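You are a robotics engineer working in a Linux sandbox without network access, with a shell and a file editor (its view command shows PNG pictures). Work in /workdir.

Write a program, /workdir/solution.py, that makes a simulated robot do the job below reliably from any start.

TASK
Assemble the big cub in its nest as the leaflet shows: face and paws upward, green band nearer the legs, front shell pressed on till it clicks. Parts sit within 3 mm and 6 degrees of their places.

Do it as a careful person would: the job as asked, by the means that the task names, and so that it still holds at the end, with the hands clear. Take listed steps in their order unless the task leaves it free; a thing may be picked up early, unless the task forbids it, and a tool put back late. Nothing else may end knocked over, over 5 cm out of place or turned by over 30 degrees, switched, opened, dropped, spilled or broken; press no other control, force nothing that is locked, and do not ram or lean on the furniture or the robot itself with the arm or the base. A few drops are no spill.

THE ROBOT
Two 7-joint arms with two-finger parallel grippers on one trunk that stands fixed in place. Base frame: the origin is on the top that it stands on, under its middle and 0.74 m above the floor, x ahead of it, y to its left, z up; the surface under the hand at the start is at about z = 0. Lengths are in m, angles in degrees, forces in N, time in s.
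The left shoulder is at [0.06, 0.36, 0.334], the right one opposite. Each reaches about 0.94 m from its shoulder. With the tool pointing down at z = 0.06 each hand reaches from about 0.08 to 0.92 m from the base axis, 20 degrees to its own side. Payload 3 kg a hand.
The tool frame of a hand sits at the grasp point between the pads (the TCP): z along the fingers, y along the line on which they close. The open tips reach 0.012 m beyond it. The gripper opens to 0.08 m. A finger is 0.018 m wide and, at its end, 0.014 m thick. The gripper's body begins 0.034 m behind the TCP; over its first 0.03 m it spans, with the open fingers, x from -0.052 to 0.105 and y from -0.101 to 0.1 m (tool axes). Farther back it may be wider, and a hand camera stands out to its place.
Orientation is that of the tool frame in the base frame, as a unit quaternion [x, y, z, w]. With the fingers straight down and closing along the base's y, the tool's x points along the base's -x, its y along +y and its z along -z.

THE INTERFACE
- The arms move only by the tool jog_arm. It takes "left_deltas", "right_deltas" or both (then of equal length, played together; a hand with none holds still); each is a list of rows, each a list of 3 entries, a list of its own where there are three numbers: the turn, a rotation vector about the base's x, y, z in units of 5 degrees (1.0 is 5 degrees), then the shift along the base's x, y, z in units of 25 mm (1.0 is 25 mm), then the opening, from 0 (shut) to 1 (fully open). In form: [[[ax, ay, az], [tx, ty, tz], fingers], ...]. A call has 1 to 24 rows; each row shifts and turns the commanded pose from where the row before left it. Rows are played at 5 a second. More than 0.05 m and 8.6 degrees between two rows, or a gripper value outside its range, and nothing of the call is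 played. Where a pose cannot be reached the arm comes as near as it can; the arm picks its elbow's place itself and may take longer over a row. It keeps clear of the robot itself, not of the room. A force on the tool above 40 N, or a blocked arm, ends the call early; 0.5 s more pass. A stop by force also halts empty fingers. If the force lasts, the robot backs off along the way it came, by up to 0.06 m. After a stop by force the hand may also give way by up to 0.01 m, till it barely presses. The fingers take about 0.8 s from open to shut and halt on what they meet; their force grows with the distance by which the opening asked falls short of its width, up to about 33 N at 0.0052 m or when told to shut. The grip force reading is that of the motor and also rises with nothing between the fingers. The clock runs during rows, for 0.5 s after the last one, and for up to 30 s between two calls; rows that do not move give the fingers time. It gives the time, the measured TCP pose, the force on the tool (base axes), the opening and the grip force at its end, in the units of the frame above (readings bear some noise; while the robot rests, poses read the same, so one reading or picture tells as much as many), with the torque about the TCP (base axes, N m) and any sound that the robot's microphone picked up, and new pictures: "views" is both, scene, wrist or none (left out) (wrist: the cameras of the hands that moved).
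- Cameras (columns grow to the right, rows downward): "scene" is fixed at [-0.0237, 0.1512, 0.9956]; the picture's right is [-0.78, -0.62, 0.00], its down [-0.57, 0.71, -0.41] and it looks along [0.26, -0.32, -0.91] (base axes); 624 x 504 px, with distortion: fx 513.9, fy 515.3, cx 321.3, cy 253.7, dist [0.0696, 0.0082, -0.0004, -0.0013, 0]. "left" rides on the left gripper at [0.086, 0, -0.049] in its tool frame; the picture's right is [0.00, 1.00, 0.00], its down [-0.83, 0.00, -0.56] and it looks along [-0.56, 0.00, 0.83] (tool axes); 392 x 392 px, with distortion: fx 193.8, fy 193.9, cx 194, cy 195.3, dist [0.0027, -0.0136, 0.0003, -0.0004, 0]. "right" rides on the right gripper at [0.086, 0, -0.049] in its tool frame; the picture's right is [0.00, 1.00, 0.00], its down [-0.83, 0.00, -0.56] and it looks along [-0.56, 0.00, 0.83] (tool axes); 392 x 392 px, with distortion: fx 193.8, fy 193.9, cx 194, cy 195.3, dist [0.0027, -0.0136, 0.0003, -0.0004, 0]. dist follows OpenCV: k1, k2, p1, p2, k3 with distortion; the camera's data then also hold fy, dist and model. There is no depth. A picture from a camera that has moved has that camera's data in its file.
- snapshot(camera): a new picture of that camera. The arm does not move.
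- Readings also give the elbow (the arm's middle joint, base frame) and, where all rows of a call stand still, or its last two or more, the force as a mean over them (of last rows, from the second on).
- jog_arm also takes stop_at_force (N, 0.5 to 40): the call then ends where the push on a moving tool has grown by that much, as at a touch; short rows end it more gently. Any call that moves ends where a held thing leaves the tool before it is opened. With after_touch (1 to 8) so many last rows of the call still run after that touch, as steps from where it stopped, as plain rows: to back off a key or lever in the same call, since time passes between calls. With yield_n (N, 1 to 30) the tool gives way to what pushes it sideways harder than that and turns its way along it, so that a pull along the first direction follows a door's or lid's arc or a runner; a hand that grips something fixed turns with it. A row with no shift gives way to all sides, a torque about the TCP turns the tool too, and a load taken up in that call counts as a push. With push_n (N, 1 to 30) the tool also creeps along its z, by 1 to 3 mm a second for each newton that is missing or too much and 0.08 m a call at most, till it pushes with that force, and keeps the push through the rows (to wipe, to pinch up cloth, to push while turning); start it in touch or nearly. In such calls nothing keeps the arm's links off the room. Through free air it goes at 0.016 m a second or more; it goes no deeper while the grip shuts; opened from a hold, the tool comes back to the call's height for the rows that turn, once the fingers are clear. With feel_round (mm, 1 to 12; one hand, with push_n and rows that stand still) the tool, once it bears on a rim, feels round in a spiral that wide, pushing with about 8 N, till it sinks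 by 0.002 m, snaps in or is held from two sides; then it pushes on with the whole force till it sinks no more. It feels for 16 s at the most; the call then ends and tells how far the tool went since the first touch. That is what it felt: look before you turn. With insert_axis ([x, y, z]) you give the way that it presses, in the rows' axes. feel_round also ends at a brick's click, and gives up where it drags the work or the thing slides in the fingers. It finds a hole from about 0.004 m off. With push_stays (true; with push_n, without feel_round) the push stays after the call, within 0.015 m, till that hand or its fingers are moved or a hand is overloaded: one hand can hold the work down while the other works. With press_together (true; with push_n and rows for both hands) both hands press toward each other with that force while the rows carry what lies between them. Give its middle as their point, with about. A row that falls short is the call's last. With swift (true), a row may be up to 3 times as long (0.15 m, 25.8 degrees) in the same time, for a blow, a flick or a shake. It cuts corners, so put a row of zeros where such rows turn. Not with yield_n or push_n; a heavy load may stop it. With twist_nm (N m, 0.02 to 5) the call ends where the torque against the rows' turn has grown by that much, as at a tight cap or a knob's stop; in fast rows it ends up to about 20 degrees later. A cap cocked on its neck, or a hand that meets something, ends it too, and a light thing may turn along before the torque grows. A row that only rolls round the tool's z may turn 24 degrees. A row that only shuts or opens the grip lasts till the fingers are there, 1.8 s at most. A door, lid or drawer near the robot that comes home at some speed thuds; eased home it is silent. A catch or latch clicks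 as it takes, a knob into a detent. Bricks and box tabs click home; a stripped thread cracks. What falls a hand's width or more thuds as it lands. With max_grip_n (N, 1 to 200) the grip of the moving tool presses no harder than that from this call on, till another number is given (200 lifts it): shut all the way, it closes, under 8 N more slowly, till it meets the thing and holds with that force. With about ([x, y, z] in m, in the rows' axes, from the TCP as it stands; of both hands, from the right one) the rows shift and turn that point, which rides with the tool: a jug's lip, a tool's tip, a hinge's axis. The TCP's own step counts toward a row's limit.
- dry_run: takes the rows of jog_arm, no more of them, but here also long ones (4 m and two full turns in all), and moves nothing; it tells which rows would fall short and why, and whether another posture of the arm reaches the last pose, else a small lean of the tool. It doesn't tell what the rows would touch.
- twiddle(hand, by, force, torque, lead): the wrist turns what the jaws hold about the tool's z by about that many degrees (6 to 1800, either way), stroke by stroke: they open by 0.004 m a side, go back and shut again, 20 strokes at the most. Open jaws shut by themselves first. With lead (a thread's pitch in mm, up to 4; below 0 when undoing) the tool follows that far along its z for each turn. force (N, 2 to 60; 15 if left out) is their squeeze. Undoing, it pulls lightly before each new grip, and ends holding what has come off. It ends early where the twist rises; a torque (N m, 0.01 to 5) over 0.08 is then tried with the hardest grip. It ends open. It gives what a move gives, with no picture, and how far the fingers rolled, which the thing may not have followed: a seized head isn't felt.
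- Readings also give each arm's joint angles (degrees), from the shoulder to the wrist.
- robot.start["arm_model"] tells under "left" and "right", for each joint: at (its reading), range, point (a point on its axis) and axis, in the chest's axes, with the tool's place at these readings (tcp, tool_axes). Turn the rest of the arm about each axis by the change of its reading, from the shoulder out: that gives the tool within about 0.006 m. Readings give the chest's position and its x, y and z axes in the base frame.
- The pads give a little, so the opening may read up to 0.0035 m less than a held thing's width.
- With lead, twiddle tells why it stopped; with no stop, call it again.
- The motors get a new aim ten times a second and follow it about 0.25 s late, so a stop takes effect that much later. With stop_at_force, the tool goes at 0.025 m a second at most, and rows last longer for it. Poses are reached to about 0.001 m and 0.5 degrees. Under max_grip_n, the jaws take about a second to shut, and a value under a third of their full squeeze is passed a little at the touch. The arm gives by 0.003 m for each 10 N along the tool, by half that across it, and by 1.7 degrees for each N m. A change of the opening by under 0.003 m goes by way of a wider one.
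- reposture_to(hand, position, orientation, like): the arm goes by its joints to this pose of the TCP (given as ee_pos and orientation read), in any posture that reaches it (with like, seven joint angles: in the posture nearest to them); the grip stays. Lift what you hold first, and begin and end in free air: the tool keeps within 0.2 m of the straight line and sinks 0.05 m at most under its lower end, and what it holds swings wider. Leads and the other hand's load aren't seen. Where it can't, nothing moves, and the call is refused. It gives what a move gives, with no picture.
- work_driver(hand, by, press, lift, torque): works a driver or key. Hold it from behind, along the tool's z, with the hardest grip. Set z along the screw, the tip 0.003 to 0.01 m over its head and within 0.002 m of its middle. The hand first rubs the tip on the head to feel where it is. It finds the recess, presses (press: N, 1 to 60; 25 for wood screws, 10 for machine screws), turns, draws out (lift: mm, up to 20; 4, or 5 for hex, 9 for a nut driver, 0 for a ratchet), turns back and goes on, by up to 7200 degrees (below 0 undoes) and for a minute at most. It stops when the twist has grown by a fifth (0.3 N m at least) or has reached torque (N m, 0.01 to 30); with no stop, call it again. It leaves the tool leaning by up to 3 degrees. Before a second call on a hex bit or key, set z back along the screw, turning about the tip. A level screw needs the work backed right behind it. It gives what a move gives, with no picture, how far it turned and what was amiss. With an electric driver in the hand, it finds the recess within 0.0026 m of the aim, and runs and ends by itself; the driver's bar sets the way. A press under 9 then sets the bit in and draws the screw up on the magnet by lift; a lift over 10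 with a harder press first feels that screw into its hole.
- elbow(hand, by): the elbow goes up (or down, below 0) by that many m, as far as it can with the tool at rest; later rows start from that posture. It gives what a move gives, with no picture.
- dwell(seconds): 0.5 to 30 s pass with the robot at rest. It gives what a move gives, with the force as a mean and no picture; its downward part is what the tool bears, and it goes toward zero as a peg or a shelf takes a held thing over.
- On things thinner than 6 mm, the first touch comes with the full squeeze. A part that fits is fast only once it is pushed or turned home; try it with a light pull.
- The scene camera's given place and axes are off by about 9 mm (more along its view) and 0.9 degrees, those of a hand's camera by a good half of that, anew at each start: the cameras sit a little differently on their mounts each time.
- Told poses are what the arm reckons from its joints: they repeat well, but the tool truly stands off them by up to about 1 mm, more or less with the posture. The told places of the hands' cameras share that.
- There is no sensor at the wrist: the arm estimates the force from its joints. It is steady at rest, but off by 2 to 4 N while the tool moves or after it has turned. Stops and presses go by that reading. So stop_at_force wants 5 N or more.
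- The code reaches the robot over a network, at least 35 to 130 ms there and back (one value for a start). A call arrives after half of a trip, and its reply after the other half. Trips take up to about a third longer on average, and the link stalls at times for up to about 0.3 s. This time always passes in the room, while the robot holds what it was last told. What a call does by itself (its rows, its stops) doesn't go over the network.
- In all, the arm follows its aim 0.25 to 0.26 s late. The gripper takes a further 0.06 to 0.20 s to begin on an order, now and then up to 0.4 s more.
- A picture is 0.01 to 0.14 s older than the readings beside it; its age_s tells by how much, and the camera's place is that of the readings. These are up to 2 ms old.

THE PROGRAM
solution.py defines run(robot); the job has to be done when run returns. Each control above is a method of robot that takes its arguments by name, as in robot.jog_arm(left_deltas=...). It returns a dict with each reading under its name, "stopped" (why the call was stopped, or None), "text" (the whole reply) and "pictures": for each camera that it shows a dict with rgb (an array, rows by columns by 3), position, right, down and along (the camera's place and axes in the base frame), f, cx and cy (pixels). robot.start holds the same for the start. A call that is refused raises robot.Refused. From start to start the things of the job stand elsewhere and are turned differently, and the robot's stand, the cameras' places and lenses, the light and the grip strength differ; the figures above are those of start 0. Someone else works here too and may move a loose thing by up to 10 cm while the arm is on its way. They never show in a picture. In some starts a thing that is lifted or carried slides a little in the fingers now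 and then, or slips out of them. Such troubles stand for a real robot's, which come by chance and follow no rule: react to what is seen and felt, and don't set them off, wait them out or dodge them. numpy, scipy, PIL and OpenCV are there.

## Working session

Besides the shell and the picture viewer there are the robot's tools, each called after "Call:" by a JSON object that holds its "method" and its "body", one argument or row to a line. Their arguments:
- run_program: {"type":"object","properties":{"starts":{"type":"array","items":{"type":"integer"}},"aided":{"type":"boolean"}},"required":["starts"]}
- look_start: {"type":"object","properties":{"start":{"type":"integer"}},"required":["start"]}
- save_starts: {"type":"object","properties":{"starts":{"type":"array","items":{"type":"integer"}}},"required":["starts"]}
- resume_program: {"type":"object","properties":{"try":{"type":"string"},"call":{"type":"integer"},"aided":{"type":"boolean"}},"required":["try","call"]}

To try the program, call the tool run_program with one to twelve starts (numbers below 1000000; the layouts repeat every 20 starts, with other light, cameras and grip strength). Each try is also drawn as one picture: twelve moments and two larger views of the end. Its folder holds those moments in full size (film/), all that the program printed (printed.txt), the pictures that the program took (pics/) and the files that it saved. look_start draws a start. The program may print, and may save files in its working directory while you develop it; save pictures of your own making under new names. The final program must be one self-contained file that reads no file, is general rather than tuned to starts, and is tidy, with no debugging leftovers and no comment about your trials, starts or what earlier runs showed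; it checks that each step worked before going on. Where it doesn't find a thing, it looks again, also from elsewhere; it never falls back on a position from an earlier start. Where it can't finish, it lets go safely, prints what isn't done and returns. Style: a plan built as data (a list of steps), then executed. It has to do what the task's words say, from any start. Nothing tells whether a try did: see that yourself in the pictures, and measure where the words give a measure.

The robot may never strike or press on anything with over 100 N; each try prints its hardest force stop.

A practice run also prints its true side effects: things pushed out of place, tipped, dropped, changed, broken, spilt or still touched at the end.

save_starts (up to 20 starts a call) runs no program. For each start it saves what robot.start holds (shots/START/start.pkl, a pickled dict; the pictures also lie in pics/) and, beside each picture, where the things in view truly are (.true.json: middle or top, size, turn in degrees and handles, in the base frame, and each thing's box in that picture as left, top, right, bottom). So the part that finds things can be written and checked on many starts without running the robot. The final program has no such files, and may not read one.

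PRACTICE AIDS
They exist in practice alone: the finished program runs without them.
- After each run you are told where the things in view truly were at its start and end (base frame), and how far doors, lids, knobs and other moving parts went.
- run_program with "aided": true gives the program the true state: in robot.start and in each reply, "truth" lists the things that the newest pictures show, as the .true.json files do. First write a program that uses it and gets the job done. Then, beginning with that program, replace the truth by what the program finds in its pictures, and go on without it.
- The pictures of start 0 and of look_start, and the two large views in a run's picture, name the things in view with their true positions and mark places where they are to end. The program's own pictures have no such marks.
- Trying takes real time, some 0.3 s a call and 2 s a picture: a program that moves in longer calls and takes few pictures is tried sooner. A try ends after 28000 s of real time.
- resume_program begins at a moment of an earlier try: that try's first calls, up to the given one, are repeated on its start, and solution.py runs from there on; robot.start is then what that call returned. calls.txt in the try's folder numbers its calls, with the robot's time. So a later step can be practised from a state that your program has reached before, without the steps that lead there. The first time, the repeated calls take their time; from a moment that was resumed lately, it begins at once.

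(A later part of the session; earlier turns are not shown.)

View /tmp/v.png

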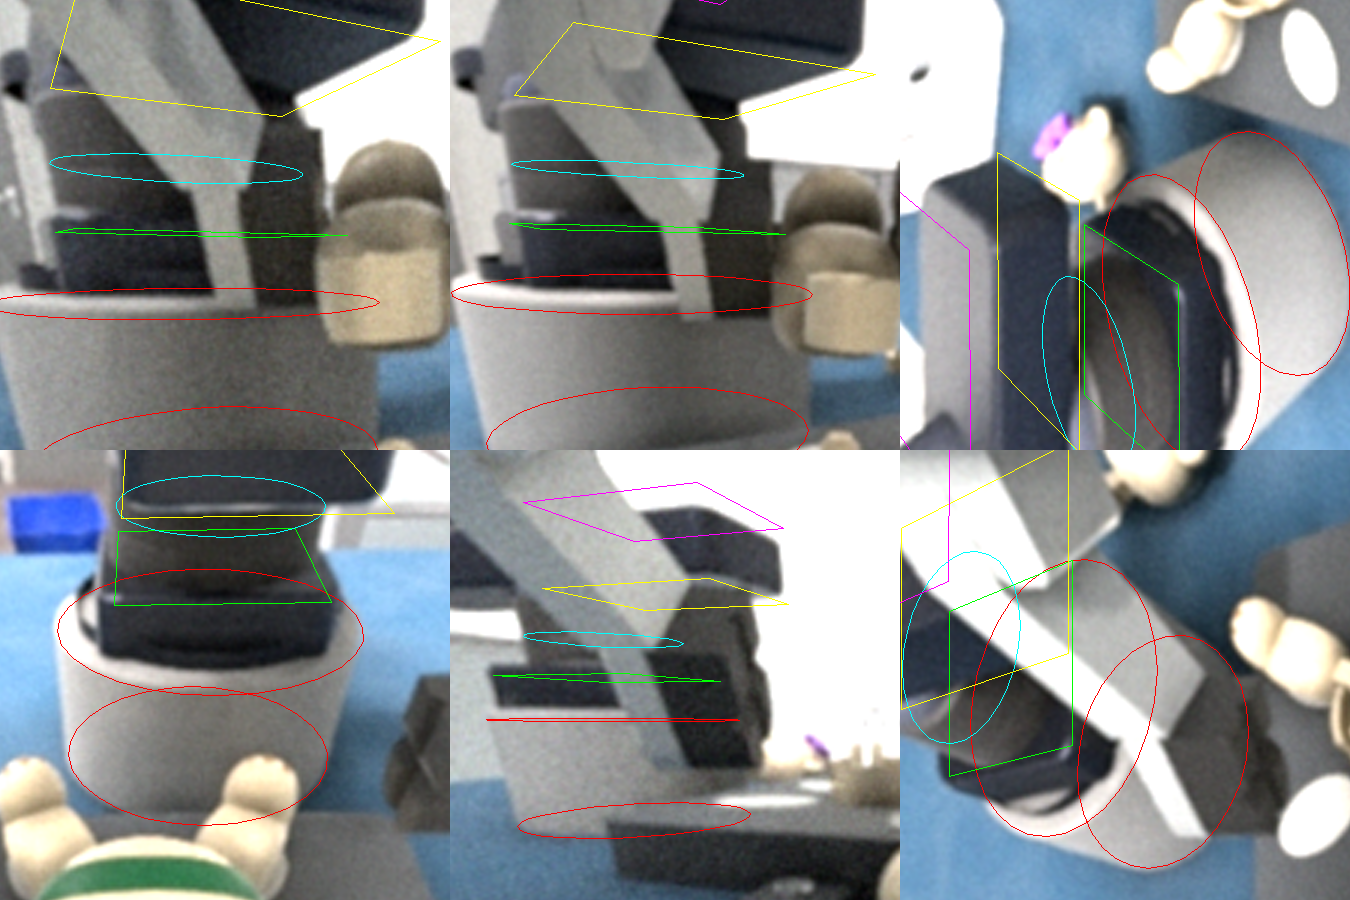

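```bash
cd /workdir; ls; ls dev; wc -l dev/*.py; cat dev/mkd.sh; ls runs | tail -30
```

```text
dev
pics
runs
shots
solution.py
start0
v
v.png
H6.npy
H6.pkl
base.py
bot1.py
dbg.py
e1.py
e10.py
e11.py
e12.py
e13.py
e14.py
e15.py
e16.py
e2.py
e3.py
e4.py
e5.py
e6.py
e7.py
e8.py
e9.py
ed.py
f3.py
find.py
find_v3.py
find_v4.py
fit.json
fit2.py
fitshape.py
geo.py
hands.py
hands_v5a.py
inj.py
job.py
job_v1.py
job_v2.py
job_v3.py
job_v4.py
job_v5a.py
kin.py
lay.pkl
m1.py
m2.py
m3.py
m4.py
mk.sh
mkd.sh
mklay.py
obs.pkl
off.py
room.py
room_v5a.py
see.py
see0.py
see_v4.py
shapes.py
shapes0.py
sheet.py
show.sh
slides.py
t1.py
t10.py
t11.py
t12.py
t13.py
t14.py
t15.py
t16.py
t17.py
t18.py
t19.py
t2.py
t20.py
t21.py
t22.py
t23.py
t3.py
t4.py
t5.py
t6.py
t7.py
t8.py
t9.py
top.py
truth.pkl
view.py
vis.py
    44 dev/base.py
    46 dev/bot1.py
    62 dev/dbg.py
    20 dev/e1.py
    46 dev/e10.py
    10 dev/e11.py
    15 dev/e12.py
    26 dev/e13.py
    14 dev/e14.py
    22 dev/e15.py
    38 dev/e16.py
    19 dev/e2.py
    32 dev/e3.py
    29 dev/e4.py
    15 dev/e5.py
    31 dev/e6.py
    37 dev/e7.py
    19 dev/e8.py
    36 dev/e9.py
     4 dev/ed.py
    21 dev/f3.py
   287 dev/find.py
   196 dev/find_v3.py
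   198 dev/find_v4.py
    48 dev/fit2.py
    66 dev/fitshape.py
   288 dev/geo.py
   242 dev/hands.py
   217 dev/hands_v5a.py
    17 dev/inj.py
   698 dev/job.py
   375 dev/job_v1.py
   477 dev/job_v2.py
   584 dev/job_v3.py
   640 dev/job_v4.py
   672 dev/job_v5a.py
   124 dev/kin.py
    22 dev/m1.py
    56 dev/m2.py
    18 dev/m3.py
    21 dev/m4.py
    21 dev/mklay.py
    27 dev/off.py
    93 dev/room.py
    91 dev/room_v5a.py
    85 dev/see.py
    33 dev/see0.py
    82 dev/see_v4.py
   135 dev/shapes.py
    66 dev/shapes0.py
    14 dev/sheet.py
    16 dev/slides.py
    18 dev/t1.py
    24 dev/t10.py
    13 dev/t11.py
    28 dev/t12.py
    12 dev/t13.py
    23 dev/t14.py
    25 dev/t15.py
    10 dev/t16.py
    16 dev/t17.py
    23 dev/t18.py
    12 dev/t19.py
     9 dev/t2.py
    39 dev/t20.py
    19 dev/t21.py
    24 dev/t22.py
     6 dev/t23.py
    15 dev/t3.py
    12 dev/t4.py
    21 dev/t5.py
    28 dev/t6.py
     7 dev/t7.py
    16 dev/t8.py
    14 dev/t9.py
    10 dev/top.py
    34 dev/view.py
    28 dev/vis.py
  6981 total
#!/bin/bash
/workdir/dev/mk.sh geo.py kin.py shapes.py room.py hands.py see.py find.py job.py "$@"; cd /workdir; python3 -c "import solution"
024_start7
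025_start10
025_start11
025_start12
025_start13
025_start14
025_start9
026_start10
026_start13
026_start14
026_start15
026_start16
026_start9
027_start14
027_start15
027_start16
027_start17
027_start18
027_start8
028_start15
029_start10
029_start11
029_start12
029_start13
029_start15
029_start19
029_start2
029_start35
029_start4
029_start9
```

```bash
cd /workdir; cat dev/geo.py dev/kin.py dev/shapes.py dev/room.py
```

```text
import collections
import contextlib
import copy
import itertools

import cv2
import numpy as np
from numpy.linalg import inv
from scipy import ndimage
from scipy.sparse.csgraph import dijkstra
from scipy.spatial import cKDTree
from scipy.spatial.transform import Rotation

MM = 0.001


# ---------------------------------------------------------------- poses (4 x 4 matrices)

def pose(rot=None, pos=(0, 0, 0)):
    m = np.eye(4)
    if rot is not None:
        m[:3, :3] = rot
    m[:3, 3] = pos
    return m


def turn(axis, degrees):
    return pose(Rotation.from_euler(axis, degrees, degrees=True).as_matrix())


def shift(x=0.0, y=0.0, z=0.0):
    return pose(pos=(x, y, z))


def flat(x, y, yaw, z=0.0):
    return shift(x, y, z) @ turn("z", yaw)


def twist(v):
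    """The pose given by a shift (m) and a rotation vector (rad)."""
    return pose(Rotation.from_rotvec(v[3:6]).as_matrix(), v[:3])


def untwist(m):
    return np.r_[m[:3, 3], Rotation.from_matrix(m[:3, :3]).as_rotvec()]


def carried(m):
    """The matrix that carries a twist from the frame m into the frame that m is given in."""
    out = np.zeros((6, 6))
    out[:3, :3] = out[3:, 3:] = m[:3, :3]
    out[:3, 3:] = np.cross(m[:3, 3], m[:3, :3].T).T
    return out


def apply(m, points):
    """Points moved by a pose, or by each of many."""
    return np.asarray(points) @ m[:3, :3].T + m[:3, 3] if m.ndim == 2 else \
        points @ np.swapaxes(m[:, :3, :3], 1, 2) + m[:, None, :3, 3]


def yaw_of(m):
    return np.degrees(np.arctan2(m[1, 0], m[0, 0]))


def level(m, z=0.0):
    return flat(m[0, 3], m[1, 3], yaw_of(m), z)


def tilt_of(m):
    return np.degrees(np.arccos(np.clip(m[2, 2], -1, 1)))


def angle_of(m):
    return np.degrees(np.linalg.norm(untwist(m)[3:]))


def near(a, b, distance, degrees):
    return np.linalg.norm(a[:3, 3] - b[:3, 3]) < distance and angle_of(inv(a) @ b) < degrees


def ramp(values, low, high):
    return np.clip((values - low) / (high - low), 0, 1)


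# ---------------------------------------------------------------- shapes (given in mm)

TABLE, CREAM, RIM, BORE, TAN, BROWN, GREEN, PURPLE, PLATE, MARK, SHADE, OTHER = range(12)
COLOURS = np.array([(54, 75, 92), (190, 178, 142), (225, 212, 172), (55, 52, 40), (160, 122, 80), (55, 40, 34),
                    (32, 98, 55), (120, 60, 165), (62, 64, 62), (185, 190, 180), (140, 130, 104), (0, 0, 0)], float)


def loft(rings, paint):
    """A surface through closed rings of points; paint is one colour, or one for each strip."""
    rings = np.asarray(rings, float)
    n, m = rings.shape[:2]
    i, j = np.mgrid[:n - 1, :m]
    a, b = i * m + j, i * m + (j + 1) % m
    faces = np.concatenate([np.stack([a, b, b + m], -1), np.stack([a, b + m, a + m], -1)]).reshape(-1, 3)
    paint = np.asarray(paint)
    paint = np.broadcast_to(paint[:, None] if paint.ndim == 1 else paint, (n - 1, m))
    return rings.reshape(-1, 3), faces, np.tile(paint.ravel(), 2)


def oval(x, y, z, a, b=None, yaw=0.0, n=24):
    t = np.linspace(0, 2 * np.pi, n, endpoint=False)
    return apply(flat(x, y, yaw, z), np.c_[a * np.cos(t), (a if b is None else b) * np.sin(t), 0 * t])


def onto_blob(points, x, y, z, a, b, c, along=2.0, across=2.0):
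    """Points moved towards or away from the middle of a superellipsoid till they lie on it."""
    d = points - (x, y, z)
    q = np.abs(d / (a, b, c)) + 1e-9
    size = (q[..., 0] ** along + (q[..., 1] ** across + q[..., 2] ** across) ** (along / across)) ** (1 / along)
    return d / size[..., None] + (x, y, z)


def blob(spec, paint=CREAM, n=14):
    u, t = np.meshgrid(np.linspace(0, np.pi, n + 1), np.linspace(0, 2 * np.pi, 2 * n, endpoint=False), indexing="ij")
    ball = np.stack([np.cos(u), np.sin(u) * np.cos(t), np.sin(u) * np.sin(t)], -1)
    return loft(onto_blob(ball * spec[3:6] + spec[:3], *spec), paint)


def spot(spec, x, y, z, a, b, paint, lean=0.0):
    """A patch of colour on a blob, round the point (x, y, z)."""
    discs = [apply(shift(x, y, z) @ turn("y", lean), oval(0, 0, 0, a * k, b * k, n=16)) for k in (0, 0.5, 1)]
    skin = np.array(spec, float)
    skin[3:6] += 0.15
    return loft(onto_blob(np.array(discs), *skin), paint)


def box(x0, x1, y0, y1, z0, z1, paint):
    corners = np.array([(x0, y0), (x1, y0), (x1, y1), (x0, y1)], float)
    middle = np.tile(corners.mean(0), (4, 1))
    return loft([np.c_[c, [z] * 4] for c, z in ((middle, z0), (corners, z0), (corners, z1), (middle, z1))], paint)


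def thinned(points, cell):
    """In each cell of a grid, the point that lies farthest out."""
    points = points[np.argsort(-np.linalg.norm(points - points.mean(0), axis=1))]
    return points[np.unique(np.floor(points / cell), axis=0, return_index=True)[1]]


class Shape:
    def __init__(self, pieces):
        first = np.cumsum([0] + [len(p[0]) for p in pieces])
        self.points = np.concatenate([p[0] for p in pieces]) * MM
        self.faces = np.concatenate([p[1] + k for p, k in zip(pieces, first)])
        self.paint = np.concatenate([p[2] for p in pieces])
        self.middle = (self.points.min(0) + self.points.max(0)) / 2
        skin = np.concatenate([self.points, self.points[self.faces].mean(1)])
        self.cloud, self.sketch = thinned(skin, 3 * MM), thinned(skin, 9 * MM)

    def shaded(self):
        """The shape as it looks under something that lies on it."""
        other = copy.copy(self)
        other.paint = np.where(np.isin(self.paint, (CREAM, RIM)), SHADE, self.paint)
        return other


# ---------------------------------------------------------------- pictures

class Picture:
    """An undistorted picture, with its camera's told pose."""

    def __init__(self, data):
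        self.focal = np.array([data["f"], data.get("fy", data["f"])])
        self.centre = np.array([data["cx"], data["cy"]])
        k = np.array([[self.focal[0], 0, self.centre[0]], [0, self.focal[1], self.centre[1]], [0, 0, 1]])
        self.size = np.array(data["rgb"].shape[1::-1])
        maps = cv2.initUndistortRectifyMap(k, np.array(data.get("dist", [0] * 5), float), None, k,
                                           tuple(self.size), cv2.CV_32FC1)
        self.rgb = cv2.remap(np.asarray(data["rgb"], np.float32), *maps, cv2.INTER_CUBIC,
                             borderMode=cv2.BORDER_REPLICATE)
        axes = np.stack([data["right"], data["down"], data["along"]], 1)
        self.told = pose(Rotation.from_matrix(axes).as_matrix(), data["position"])

    def project(self, points):
        return points[..., :2] / np.maximum(points[..., 2:], 1e-3) * self.focal + self.centre

    def rays(self, pixels):
        flat_ = (np.asarray(pixels, float) - self.centre) / self.focal
        return np.concatenate([flat_, np.ones(flat_.shape[:-1] + (1,))], -1)

    def sample(self, pixels):
        p = pixels.astype(np.float32)
        return cv2.remap(self.rgb, p[..., 0], p[..., 1], cv2.INTER_CUBIC, borderMode=cv2.BORDER_REPLICATE)

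    def window(self, points, margin):
        pixels = self.project(points)
        low = np.clip(np.floor(pixels.min(0) - margin), 0, self.size - 2)
        return low, np.clip(np.ceil(pixels.max(0) + margin), low + 1, self.size - 1)


class Drawing:
    """Shapes as a picture's camera sees them; items are (shape, its pose in the camera's frame)."""

    def __init__(self, picture, items, window, scale):
        self.picture, self.scale, self.origin = picture, scale, window[0]
        width, height = ((window[1] - window[0]) * scale).astype(int) + 1
        corners = np.concatenate([apply(m, s.points)[s.faces] for s, m in items])
        owner = np.concatenate([np.full(len(s.faces), i) for i, (s, _) in enumerate(items)] + [[-1]])
        paint = np.concatenate([s.paint for s, _ in items] + [[TABLE]])
        normal = np.cross(corners[:, 1] - corners[:, 0], corners[:, 2] - corners[:, 0])
        offset = (normal * corners[:, 0]).sum(1)
        flat_ = (picture.project(corners) - self.origin) * scale
        top = np.clip(np.ceil(flat_[..., 1].min(1)), 0, height).astype(int)
        rows = np.clip(np.ceil(flat_[..., 1].max(1)), 0, height).astype(int) - top
        rows[(corners[..., 2].min(1) < 0.005) | (np.abs(offset) < 1e-16)] = 0
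        rows[(flat_[..., 0].max(1) < 0) | (flat_[..., 0].min(1) > width)] = 0
        face, y = spread(top, rows)
        a, b = flat_[face], flat_[face][:, [1, 2, 0]]
        with np.errstate(all="ignore"):
            x = a[..., 0] + (y[:, None] - a[..., 1]) * (b[..., 0] - a[..., 0]) / (b[..., 1] - a[..., 1])
        crosses = (a[..., 1] <= y[:, None]) != (b[..., 1] <= y[:, None])
        left = np.clip(np.ceil(np.where(crosses, x, np.inf).min(1)), 0, width).astype(int)
        right = np.clip(np.ceil(np.where(crosses, x, -np.inf).max(1)), 0, width).astype(int)
        plane = normal[face] / offset[face, None]
        at_zero = (plane * picture.rays(np.c_[0 * y, y] / scale + self.origin)).sum(1)
        span, x = spread(left, np.maximum(right - left, 0))
        nearness = at_zero[span] + x * (plane[:, 0] / (scale * picture.focal[0]))[span]
        key = np.zeros(width * height, np.int64)
        np.maximum.at(key, y[span] * width + x, (np.clip(nearness * 1e6, 1, 1e9).astype(np.int64) << 20) + face[span])
        key = key.reshape(height, width)
        self.face = np.where(key > 0, key & 0xFFFFF, -1)
        self.depth = 1e6 / np.maximum(key >> 20, 1)
        self.owner, self.paint = owner[self.face], paint[self.face]

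    def pixels(self, x, y):
        return np.stack([x, y], -1) / self.scale + self.origin

    def outline(self, wanted, clear=2.0):
        """Points where a colour of a wanted item ends: place, normal in the picture, colours and item."""
        label = self.paint
        found = []
        for dy, dx in ((0, 1), (1, 0)):
            y, x = np.nonzero(label[dy:, dx:] != label[:label.shape[0] - dy, :label.shape[1] - dx])
            keep = (x if dy else y) % self.scale == 0
            y, x = y[keep], x[keep]
            swap = self.depth[y + dy, x + dx] < self.depth[y, x]
            found.append(np.c_[x + dx * swap, y + dy * swap, x + dx * ~swap, y + dy * ~swap])
        x, y, ox, oy = np.concatenate(found).T
        reach = int(np.ceil(clear * self.scale)) + 2
        keep = np.isin(self.owner[y, x], wanted) & (np.minimum(x, y) > reach)
        keep &= (x < label.shape[1] - reach - 1) & (y < label.shape[0] - reach - 1)
        x, y, ox, oy = x[keep], y[keep], ox[keep], oy[keep]
        inner, outer = label[y, x], label[oy, ox]
        dy, dx = np.mgrid[-self.scale - 1:self.scale + 2, -self.scale - 1:self.scale + 2].reshape(2, -1)
        weight = np.exp(-(dx * dx + dy * dy) / self.scale ** 2)
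        normal = sum((same * weight) @ np.c_[dx, dy] for same in (
            label[oy[:, None] + dy, ox[:, None] + dx] == outer[:, None],
            -1.0 * (label[y[:, None] + dy, x[:, None] + dx] == inner[:, None])))
        normal /= np.linalg.norm(normal, axis=1, keepdims=True) + 1e-9
        keep = (inner != OTHER) & (outer != OTHER) & (np.abs((normal * np.c_[ox - x, oy - y]).sum(1)) > 0.65)
        for side, own in ((-1, inner), (1, outer)):
            for far in (0.5, 1.0):
                step = np.rint(normal * side * far * clear * self.scale).astype(int)
                seen = label[y + step[:, 1], x + step[:, 0]]
                keep &= (seen == own) | (np.isin(seen, (CREAM, RIM)) & np.isin(own, (CREAM, RIM)) & (
                    ~np.isin(inner + outer - own, (CREAM, RIM))))
        place = self.picture.rays(self.pixels((x + ox) / 2, (y + oy) / 2)) * self.depth[y, x, None]
        return dict(place=place[keep], normal=normal[keep], inner=inner[keep], outer=outer[keep],
                    owner=self.owner[y, x][keep], face=self.face[y, x][keep])


def spread(first, count):
    """For runs of whole numbers: each member's run, and the member."""
    run = np.repeat(np.arange(len(count)), count)
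    return run, np.arange(len(run)) + (first - (np.cumsum(count) - count))[run]


def find_edges(picture, pixels, normal, inner, outer, reach):
    """How far along each normal the picture changes from the inner colour to the outer, and how strongly."""
    step = 0.25
    u = np.arange(-reach - 2, reach + 2 + step / 2, step)
    contrast = COLOURS[inner] - COLOURS[outer]
    contrast /= np.linalg.norm(contrast, axis=1, keepdims=True)
    along = normal[:, ::-1] * (1, -1)
    line = pixels[:, None] + u[:, None] * normal[:, None]
    colours = sum(picture.sample(line + k * along[:, None]) for k in (-0.7, 0, 0.7)) / 3
    slope = -ndimage.gaussian_filter1d((colours * contrast[:, None]).sum(2), 0.5 / step, 1, order=1) / step
    peaks = np.zeros_like(slope)
    peaks[:, 1:-1] = np.where((slope[:, 1:-1] >= slope[:, :-2]) & (slope[:, 1:-1] > slope[:, 2:]), slope[:, 1:-1], 0)
    score = np.sqrt(np.maximum(peaks, 0)) * np.exp(-0.5 * (u / reach) ** 2) * (np.abs(u) <= reach)
    best, rows = np.clip(score.argmax(1), 1, len(u) - 2), np.arange(len(pixels))
    before, at, after = (slope[rows, best + k] for k in (-1, 0, 1))
    fraction = np.clip(0.5 * (before - after) / np.minimum(before - 2 * at + after, -1e-6), -0.5, 0.5)
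    return u[best] + fraction * step, np.where(score.max(1) > 0, at, 0)
from geo import *


# ---------------------------------------------------------------- the arms and the room

DOWN = turn("y", 180)  # fingers straight down, the hand's camera towards the robot
MOUNT = pose(Rotation.from_matrix([[0, -0.82706, -0.56213], [1, 0, 0], [0, -0.56213, 0.82706]]).as_matrix(),
             (0.086, 0, -0.0488))  # a hand's camera in its tool frame, as told
FULL_OPENING = 0.08
TIP = 0.012  # how far the fingertips reach beyond the TCP
FOOT_ROOM = 0.045  # the robot lets no wrist or hand come nearer to the foot of an arm

# Balls (x, y, z, radius) that cover the hand, in the tool frame, and one finger, from its pad's face.
HAND_BALLS = np.array([(0, y, z, 0.024) for y in np.linspace(-0.079, 0.079, 7) for z in (-0.057, -0.08)]
                      + [(0.092, 0, -0.069, 0.023), (0.055, 0, -0.087, 0.016), (-0.034, 0, -0.066, 0.025),
                         (0, 0, -0.13, 0.048), (0, 0.065, -0.135, 0.033)])
FINGER_BALLS = np.array([(x, y, z, 0.0045) for x in (-0.0048, 0.0048) for y in (0.004, 0.010) for z in (0.0078, 0)]
                        + [(0, 0.012, -0.011, 0.011), (0, 0.017, -0.026, 0.012)])


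def box_gap(points, low, high):
    """Signed distance of points from an upright box."""
    d = np.maximum(np.asarray(low) - points, points - high)
    return np.linalg.norm(np.maximum(d, 0), axis=-1) + np.minimum(d.max(-1), 0)


def post_gap(points, radius, top):
    """Signed distance of points from a cylinder that stands on the origin."""
    side, above = np.hypot(points[..., 0], points[..., 1]) - radius, points[..., 2] - top
    return np.hypot(np.maximum(side, 0), np.maximum(above, 0)) + np.minimum(np.maximum(side, above), 0)


def mast_gap(points):
    return np.minimum.reduce([post_gap(points, 0.05, 0.07), post_gap(points, 0.02, 2.0),
                              box_gap(points, (-0.09, -0.028, 0.07), (0.072, 0.028, 0.111))])
< truncated lines 324-374 >
...es)[:, 7] @ self.tool_at

    def body(self, postures):
        """The tool's poses and the centres of the balls that cover the arm."""
        frames = self.frames(postures)
        own = frames[:, self.link]
        return frames[:, 7] @ self.tool_at, (own[..., :3, :3] @ self.balls[..., None])[..., 0] + own[..., :3, 3]

    def solve(self, targets, seeds, rounds=30):
        """From each seed a posture that reaches its target, and whether it does."""
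        q = np.clip(np.atleast_2d(seeds), *self.limits.T).astype(float)
        for _ in range(rounds + 1):
            frames = self.frames(q)
            tool = frames[:, 7] @ self.tool_at
            spin = Rotation.from_matrix(targets[..., :3, :3] @ np.swapaxes(tool[:, :3, :3], 1, 2)).as_rotvec()
            error = np.c_[targets[..., :3, 3] - tool[:, :3, 3], 0.3 * spin]
            reached = np.linalg.norm(error, axis=1) < 5e-4
            if reached.all():
                break
            axes = (frames[:, :7, :3, :3] @ self.axes[..., None])[..., 0]
            pivots = (frames[:, :7, :3, :3] @ self.pivots[..., None])[..., 0] + frames[:, :7, :3, 3]
            jac = np.concatenate([np.cross(axes, tool[:, None, :3, 3] - pivots), 0.3 * axes], 2)
            for _ in range(2):
                step = (jac @ np.linalg.solve(np.swapaxes(jac, 1, 2) @ jac + 2e-4 * np.eye(6), error[..., None]))[..., 0]
                jac[((q <= self.limits[:, 0]) & (step < 0)) | ((q >= self.limits[:, 1]) & (step > 0))] = 0
            step *= np.minimum(1, 0.5 / (np.abs(step).max(1, keepdims=True) + 1e-9))
            q = np.clip(q + np.degrees(step) * ~reached[:, None], *self.limits.T)
        return q, reached

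    def own_gap(self, balls, other, other_posture):
        """How clear postures are of the arm's own root, of the mast and of the other arm."""
        root, moving = self.link <= 2, self.link >= 2
        far = (self.link >= 6) | ((self.link == 5) & (np.linalg.norm(self.balls - self.pivots[4], axis=1) < 0.13))
        feet = np.concatenate([self.foot, other.foot])
        return np.minimum.reduce([
            ball_gaps(balls[:, far], self.radii[far], balls[:, root], self.radii[root]),
            ball_gaps(balls[:, far], self.radii[far], feet[:, :3], feet[:, 3] + FOOT_ROOM) + 0.02,
            ball_gaps(balls[:, moving], self.radii[moving], other.body(other_posture)[1][0], other.radii),
            (mast_gap(balls[:, moving]) - self.radii[moving]).min(1)])
from geo import *


# ---------------------------------------------------------------- the cub's parts and its nest
# A part's frame lies on what it rests on. That of a limb or the head is under its eyelet, x towards its body;
# those of the shells and the nest are in their middle, x towards the head.

NEST_TOP = 18.0
POCKET_FLOOR = 10.0
NEST_BOX = (-0.072, -0.075, -1), (0.092, 0.075, NEST_TOP * MM)
LEAFLET_LEAN = 32.0
SHELL_FLOOR, SHELL_RIM, POST_TOP = 13.5, 21.1, 27.0
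POSTS = {"left leg": (-15.6, 9.5, 150), "right leg": (-15.6, -9.5, -150), "left arm": (9, 13.5, 70),
         "right arm": (9, -13.5, -70), "head": (19, 0, 0)}  # x, y and the way the part points


def eyelet(height):
    low, high = height - 3.5, height + 3.5
    rings = [oval(0, 0, z, r) for r, z in ((2.9, low), (5.45, low), (5.45, high), (2.9, high), (2.9, low))]
    return [loft(rings, [CREAM, CREAM, CREAM, BORE]), box(4, 18, -3.35, 3.35, low, high, CREAM)]


def arm_shape():
    body = np.array([30.2, 0, 8.6, 17.8, 8.4, 8.8, 2.6, 2.85])
    return Shape(eyelet(9.1) + [blob(body), spot(body, 39.7, 0, 16, 3.75, 3.35, TAN)])


def leg_shape():
    body = np.array([29.75, 0, 8.9, 17.3, 9.85, 9.1, 2.7, 2.95])
    foot = np.array([40.6, 0, 16.7, 7.6, 8.9, 10.1, 2.35, 2.5])
    toes = [spot(foot, 42.2, y, z, a, b, TAN) for y, z, a, b in ((0, 26, 1.65, 1.45), (4.1, 25, 1.4, 1.2),
                                                                 (-4.1, 25, 1.4, 1.2))]
    return Shape(eyelet(8.9) + [blob(body), blob(foot), spot(foot, 48, 0, 15, 6, 6, TAN, 90)] + toes)


def head_shape():
    pieces = eyelet(9.2) + [blob(np.array([33.15, 0, 14.4, 20.15, 23.6, 16.6, 2.18, 2.21]), n=18),
                            blob(np.array([28, 0, 28, 6.5, 8.5, 5]), n=8),
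                            blob(np.array([29.8, 0, 34.5, 1.9, 2.75, 1.5]), BROWN, 6)]
    for side in (-1, 1):
        ear = np.array([49.45, 17.8 * side, 15.3, 7.4, 7.45, 4.5])
        pieces += [blob(ear, n=10), spot(ear, 53.1, 20.3 * side, 20.3, 4.35, 4.45, TAN),
                   blob(np.array([38.1, 9.15 * side, 29.6, 2.1, 2.1, 1.2]), BROWN, 6)]
    points, faces, paint = blob(np.array([6.6, 0, 0, 4.4, 4.95, 3.7]), PURPLE, 6)
    pieces += [(apply(shift(49, 0, 27.8) @ turn("y", 37.5) @ turn("z", 72 * k), points), faces, paint)
               for k in range(5)]
    return Shape(pieces + [blob(np.array([49, 0, 27.8, 3, 3, 2]), PURPLE, 4)])


def front_shape():
    a, b = 28.85, 24.85
    band = np.arccos(np.array([14.03, 1.9]) / a)
    cuts = -a * np.cos(np.r_[np.linspace(0, band[0], 10), np.linspace(*band, 4)[1:-1], np.linspace(band[1], np.pi, 18)])
    rings = []
    for x in cuts:
        y = b * np.sqrt(max(1 - (x / a) ** 2, 0)) * np.cos(np.linspace(0, np.pi, 25))
        z = 4.5 + 12.75 * np.maximum(1 - np.hypot(x / a, y / b) ** 2.45, 0) ** (1 / 2.6)
        rings.append(np.c_[np.full(27, x), np.r_[y, y[-1], y[0]], np.r_[z, 0, 0]])
    paint = np.full((len(cuts) - 1, 27), CREAM)
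    paint[9:12, :25] = paint[9:12, 26] = GREEN
    return Shape([loft(rings, paint)])


def back_shape():
    a, b = 28.62, 24.7
    pieces = [loft([oval(0, 0, z, a * k, b * k, n=48) for k, z in (
        (0, 0), (0.81, 0), (0.895, 2), (0.967, 4.5), (1.008, 8), (1, SHELL_FLOOR), (0, SHELL_FLOOR))], CREAM)]
    for first, last in ((12, 54), (76, 134), (158, 202), (226, 284), (306, 348)):
        t = np.radians(np.linspace(first, last, 10))
        rings = np.stack([np.c_[(a - inset) * np.cos(t), (b - inset) * np.sin(t), z + 0 * t] for inset, z in (
            (0, SHELL_FLOOR), (0, SHELL_RIM), (2.05, SHELL_RIM), (2.05, SHELL_FLOOR))], 1)
        ends = [np.tile(rings[k].mean(0), (1, 4, 1)) for k in (0, -1)]
        paint = np.full((11, 4), CREAM)
        paint[1:-1, 1] = RIM
        pieces.append(loft(np.concatenate([ends[0], rings, ends[1]]), paint))
    return Shape(pieces + [loft([oval(x, y, z, r, n=12) for r, z in (
        (2.6, SHELL_FLOOR), (2.6, POST_TOP - 2), (1.5, POST_TOP), (0, POST_TOP))], CREAM) for x, y, _ in POSTS.values()])


MARKS = [(53, 0, 20.8, 24.75, 0)] + [(x, y * side, a, b, yaw * side) for x, y, a, b, yaw in (
    (19.72, 43.23, 17.27, 9.87, 70), (-43.43, 25.29, 17.27, 11.35, 150), (68.38, 17.85, 7.86, 7.86, 0)) for side in (1, -1)]


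def nest_shape():
    corners = [oval(x, y, 0, 8, n=48)[12 * k:12 * k + 12] for k, (x, y) in enumerate(
        ((84, 67), (-64, 67), (-64, -67), (84, -67)))]
    foot = np.concatenate(corners)
    pocket = [oval(0, 0, z, a, b, n=48) for z, a, b in ((NEST_TOP, 31, 27), (NEST_TOP - 2, 29.6, 25.6), (POCKET_FLOOR, 28, 24), (POCKET_FLOOR, 0, 0))]
    return Shape([loft([foot, foot + (0, 0, NEST_TOP)] + pocket, PLATE)]
                 + [box(-13, 13, 75 * side, 98 * side, 0, 7, OTHER) for side in (1, -1)]
                 + [loft([oval(x, y, NEST_TOP + 0.1, a * k, b * k, yaw, n=48) for k in (0, 1)], MARK)
                    for x, y, a, b, yaw in MARKS])


def finger_shape(opening):
    """Generous outlines of the fingers and the palm in the tool frame, for what they may hide."""
    gap = opening / MM / 2
    return Shape([box(-11, 11, side * (gap - 1), side * (gap + 17), -13, 14, OTHER) for side in (1, -1)]
                 + [box(-13, 13, side * (gap + 2), side * (gap + 32), -45, -5, OTHER) for side in (1, -1)]
                 + [box(-35, 35, -60, 60, -60, -34, OTHER)])


NEST = nest_shape()
MAST = Shape([box(x, x + 20, -29, 29, 80, 112, OTHER) for x in range(-86, 74, 20)]
             + [loft([oval(0, 0, z, r, n=12) for z in range(0, top, 35)], OTHER) for r, top in ((51, 71), (21, 400))])
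LEAFLET = Shape([box(0, 5, -220, 220, -10, 330, OTHER)])


class Kind:
    """A kind of part, with lengths given in mm.

    bulk is its middle, girth the range of its half width in a picture, roll how many degrees it may roll as the
    pads shut on it, and rise how far over its middle the TCP stays. holds are the ways to grip it for its seat:
    where along it, how far turned from straight across, and a cost. grips are all the places along it where it can
    be gripped, and falls the roll and pitch with which it may come to lie if it is not upright. A limb has a barrel:
    where along it a fingertip can roll it, and its radius."""

    def __init__(self, name, shape, bulk, girth, roll, rise, holds, grips, falls, barrel=()):
        self.name, self.shape, self.roll, self.rise, self.holds = name, shape, roll, rise * MM, holds
        self.bulk, self.girth, self.barrel = np.array(bulk) * MM, np.array(girth) * MM, [k * MM for k in barrel]
        skews = (0, 20, -20, 40, -40) + (() if barrel else (65, -65))
        self.any_holds = [(bulk[0], 90, 200 if barrel else 30)] + [
            (x, skew, 3 * abs(x - grips[0]) + 2.5 * abs(skew)) for x in grips for skew in skews]
        turns = [turn("y", pitch) @ turn("x", roll) for roll, pitch in falls]
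        self.rests = [np.eye(4)] + [shift(z=-apply(m, shape.points)[:, 2].min()) @ m for m in turns]


BACK = Kind("back shell", back_shape(), (0, 0, 12), (14, 40), 0.5, 11.5, [(-2, 0, 0), (0, 90, 60)], [0], [(180, 0)])
FRONT = Kind("front shell", front_shape(), (0, 0, 8), (14, 40), 1, 5.5, [(-3, 0, 0), (0, 90, 60)], [0], [(180, 0)])
HEAD = Kind("head", head_shape(), (33, 0, 14.5), (13, 40), 2, 4.5, [(33, 0, 0)], [33], [(150, -15), (-150, -15)])
LEG = Kind("leg", leg_shape(), (31, 0, 9.5), (0, 17), 3, 5, [(30, 0, 0), (36, 0, 40)], [24, 32, 43, 2],
           [(99, -6), (-99, -6)], (19, 9.8))
ARM = Kind("arm", arm_shape(), (30, 0, 8.7), (0, 17), 6, 5.8, [(30, 0, 0), (35, 0, 40)], [30, 20, 43, 2],
           [(111, 0), (-111, 0), (180, -8)], (30, 8.8))
KINDS = {kind.name: kind for kind in (BACK, FRONT, HEAD, LEG, ARM)}
from kin import *
from shapes import *


class Trouble(Exception):
    """Something did not go as it should; the step may be tried again."""


class Room:
    """What the arms must keep off: the table, boxes (pose, low corner, high corner) and clouds of points."""

    def __init__(self):
        self.boxes = {"side wall": (np.eye(4), (-1, 0.56, -1), (2, 2, 2)),
                      "other work": (np.eye(4), (-1, -2, -1), (2, -0.45, 0.1)),
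                      "parts not seen yet": (np.eye(4), (-1, -2, -1), (2, 2, 0.05))}
        self.clouds = {}
        self.set_leaflet(shift(0.29), 2.0)

    def set_leaflet(self, place, half_width):
        """The leaflet, by the middle of its lower edge, and what stands behind and beside it."""
        edge = place[0, 3]
        self.boxes.update({"leaflet": (place @ turn("y", LEAFLET_LEAN), (0, -half_width, 0), (0.1, half_width, 0.315)),
                           "other leaflet": (shift(edge - 0.02) @ turn("y", LEAFLET_LEAN), (0, -2, 0), (0.3, -0.36, 0.315)),
                           "shelves": (np.eye(4), (edge + 0.13, -2, 0.34), (2, 2, 2)),
                           "back wall": (np.eye(4), (edge + 0.23, -2, -1), (2, 2, 2))})

    def survey(self, without=(), floor=0.0):
        """A function that tells, for sets of balls, how near each set comes to anything but the named things."""
        boxes = [(inv(m), low, high) for name, (m, low, high) in self.boxes.items() if name not in without]
        clouds = [cloud for name, cloud in self.clouds.items() if name not in without]
        tree = cKDTree(np.concatenate(clouds + [[(0, 0, -1)]]))

        def gap(centres, radii):
            gaps = np.minimum.reduce([centres[..., 2] - floor] + [box_gap(apply(m, centres), *size) for m, *size in boxes])
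            low = centres[..., 2] - radii < tree.maxes[2] + 0.02
            gaps[low] = np.minimum(gaps[low], tree.query(centres[low], distance_upper_bound=0.08)[0])
            return (gaps - radii).min(-1)
        return gap


LEVERS = np.radians([0.55, 0.55, 0.4, 0.45, 0.25, 0.25, 0.11])  # how far a degree of each joint moves the hand


def between(a, b, step):
    count = int(np.abs(b - a) @ LEVERS / step) + 2
    return np.linspace(a, b, count)


def find_route(linkage, slack, start, goal, ease, keep_low, rng):
    """Postures that lead from start to goal by straight, clear moves of the joints; None if none are found.

    Within ease of either end, the route may be as tight as that end is."""
    ends = np.array([start, goal])
    tools, least = linkage.tool(ends), np.minimum(slack(ends) - 0.001, 0)
    mixes = np.repeat([0, 0.25, 0.5, 0.75, 1], 6)
    seeds = start + mixes[:, None] * (goal - start)
    targets = linkage.tool(seeds)
    upright = np.array([flat(m[0, 3], m[1, 3], yaw_of(m @ DOWN)) @ DOWN for m in targets])
    targets[6:-6] = upright[6:-6]
    targets[:, 2, 3] = np.interp(mixes, (0, 1), tools[:, 2, 3]) + np.tile([0.0, 0.02, 0.04, 0.08, 0.16, 0.28], 5)
    nodes, verdicts = ends, {}
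    for count in (60, 200, 400, 0):
        found, reached = linkage.solve(targets, seeds, 15)
        found = found[reached]
        nodes = np.concatenate([nodes, found[slack(found) > 0]]) if len(found) else nodes
        lengths = (np.abs(nodes[:, None] - nodes) / ([1] * 6 + [2])).max(2) + 0.1 * np.abs(nodes[:, None] - nodes).sum(2)
        heights = linkage.tool(nodes)[:, 2, 3]
        costs = (lengths + 15) * (1 + (heights[:, None] + heights) * (10 if keep_low else 0.5))
        for _ in range(150):
            for (i, j), clear in verdicts.items():
                costs[i, j] = costs[j, i] = costs[i, j] if clear else 0
            before = dijkstra(costs, indices=0, return_predecessors=True)[1]
            if before[1] < 0:
                break
            path = [1]
            while path[0] != 0:
                path.insert(0, before[path[0]])
            for i, j in zip(path, path[1:]):
                if (i, j) not in verdicts:
                    line = between(nodes[i], nodes[j], 0.012)
                    away = np.abs(line[:, None] - ends) @ LEVERS
                    allowed = (least * np.clip(1.5 - away / ease, 0, 1)).min(1)
                    verdicts[i, j] = verdicts[j, i] = bool((slack(line[2::5]) >= allowed[2::5]).all()
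                                                           if len(line) > 9 else True) and (slack(line) >= allowed).all()
                if not verdicts[i, j]:
                    break
            else:
                return nodes[path]
        seeds = start + rng.uniform(0, 1, (count, 1)) * (goal - start) + rng.normal(0, count ** 0.5 * 2, (count, 7))
        seeds = np.clip(seeds, *linkage.limits.T)
        targets = np.array([flat(np.clip(m[0, 3], 0.05, 0.35), m[1, 3], yaw_of(m @ DOWN), rng.uniform(0.08, 0.5)) @ DOWN
                            for m in linkage.tool(seeds)]) if count else None
    return None
```

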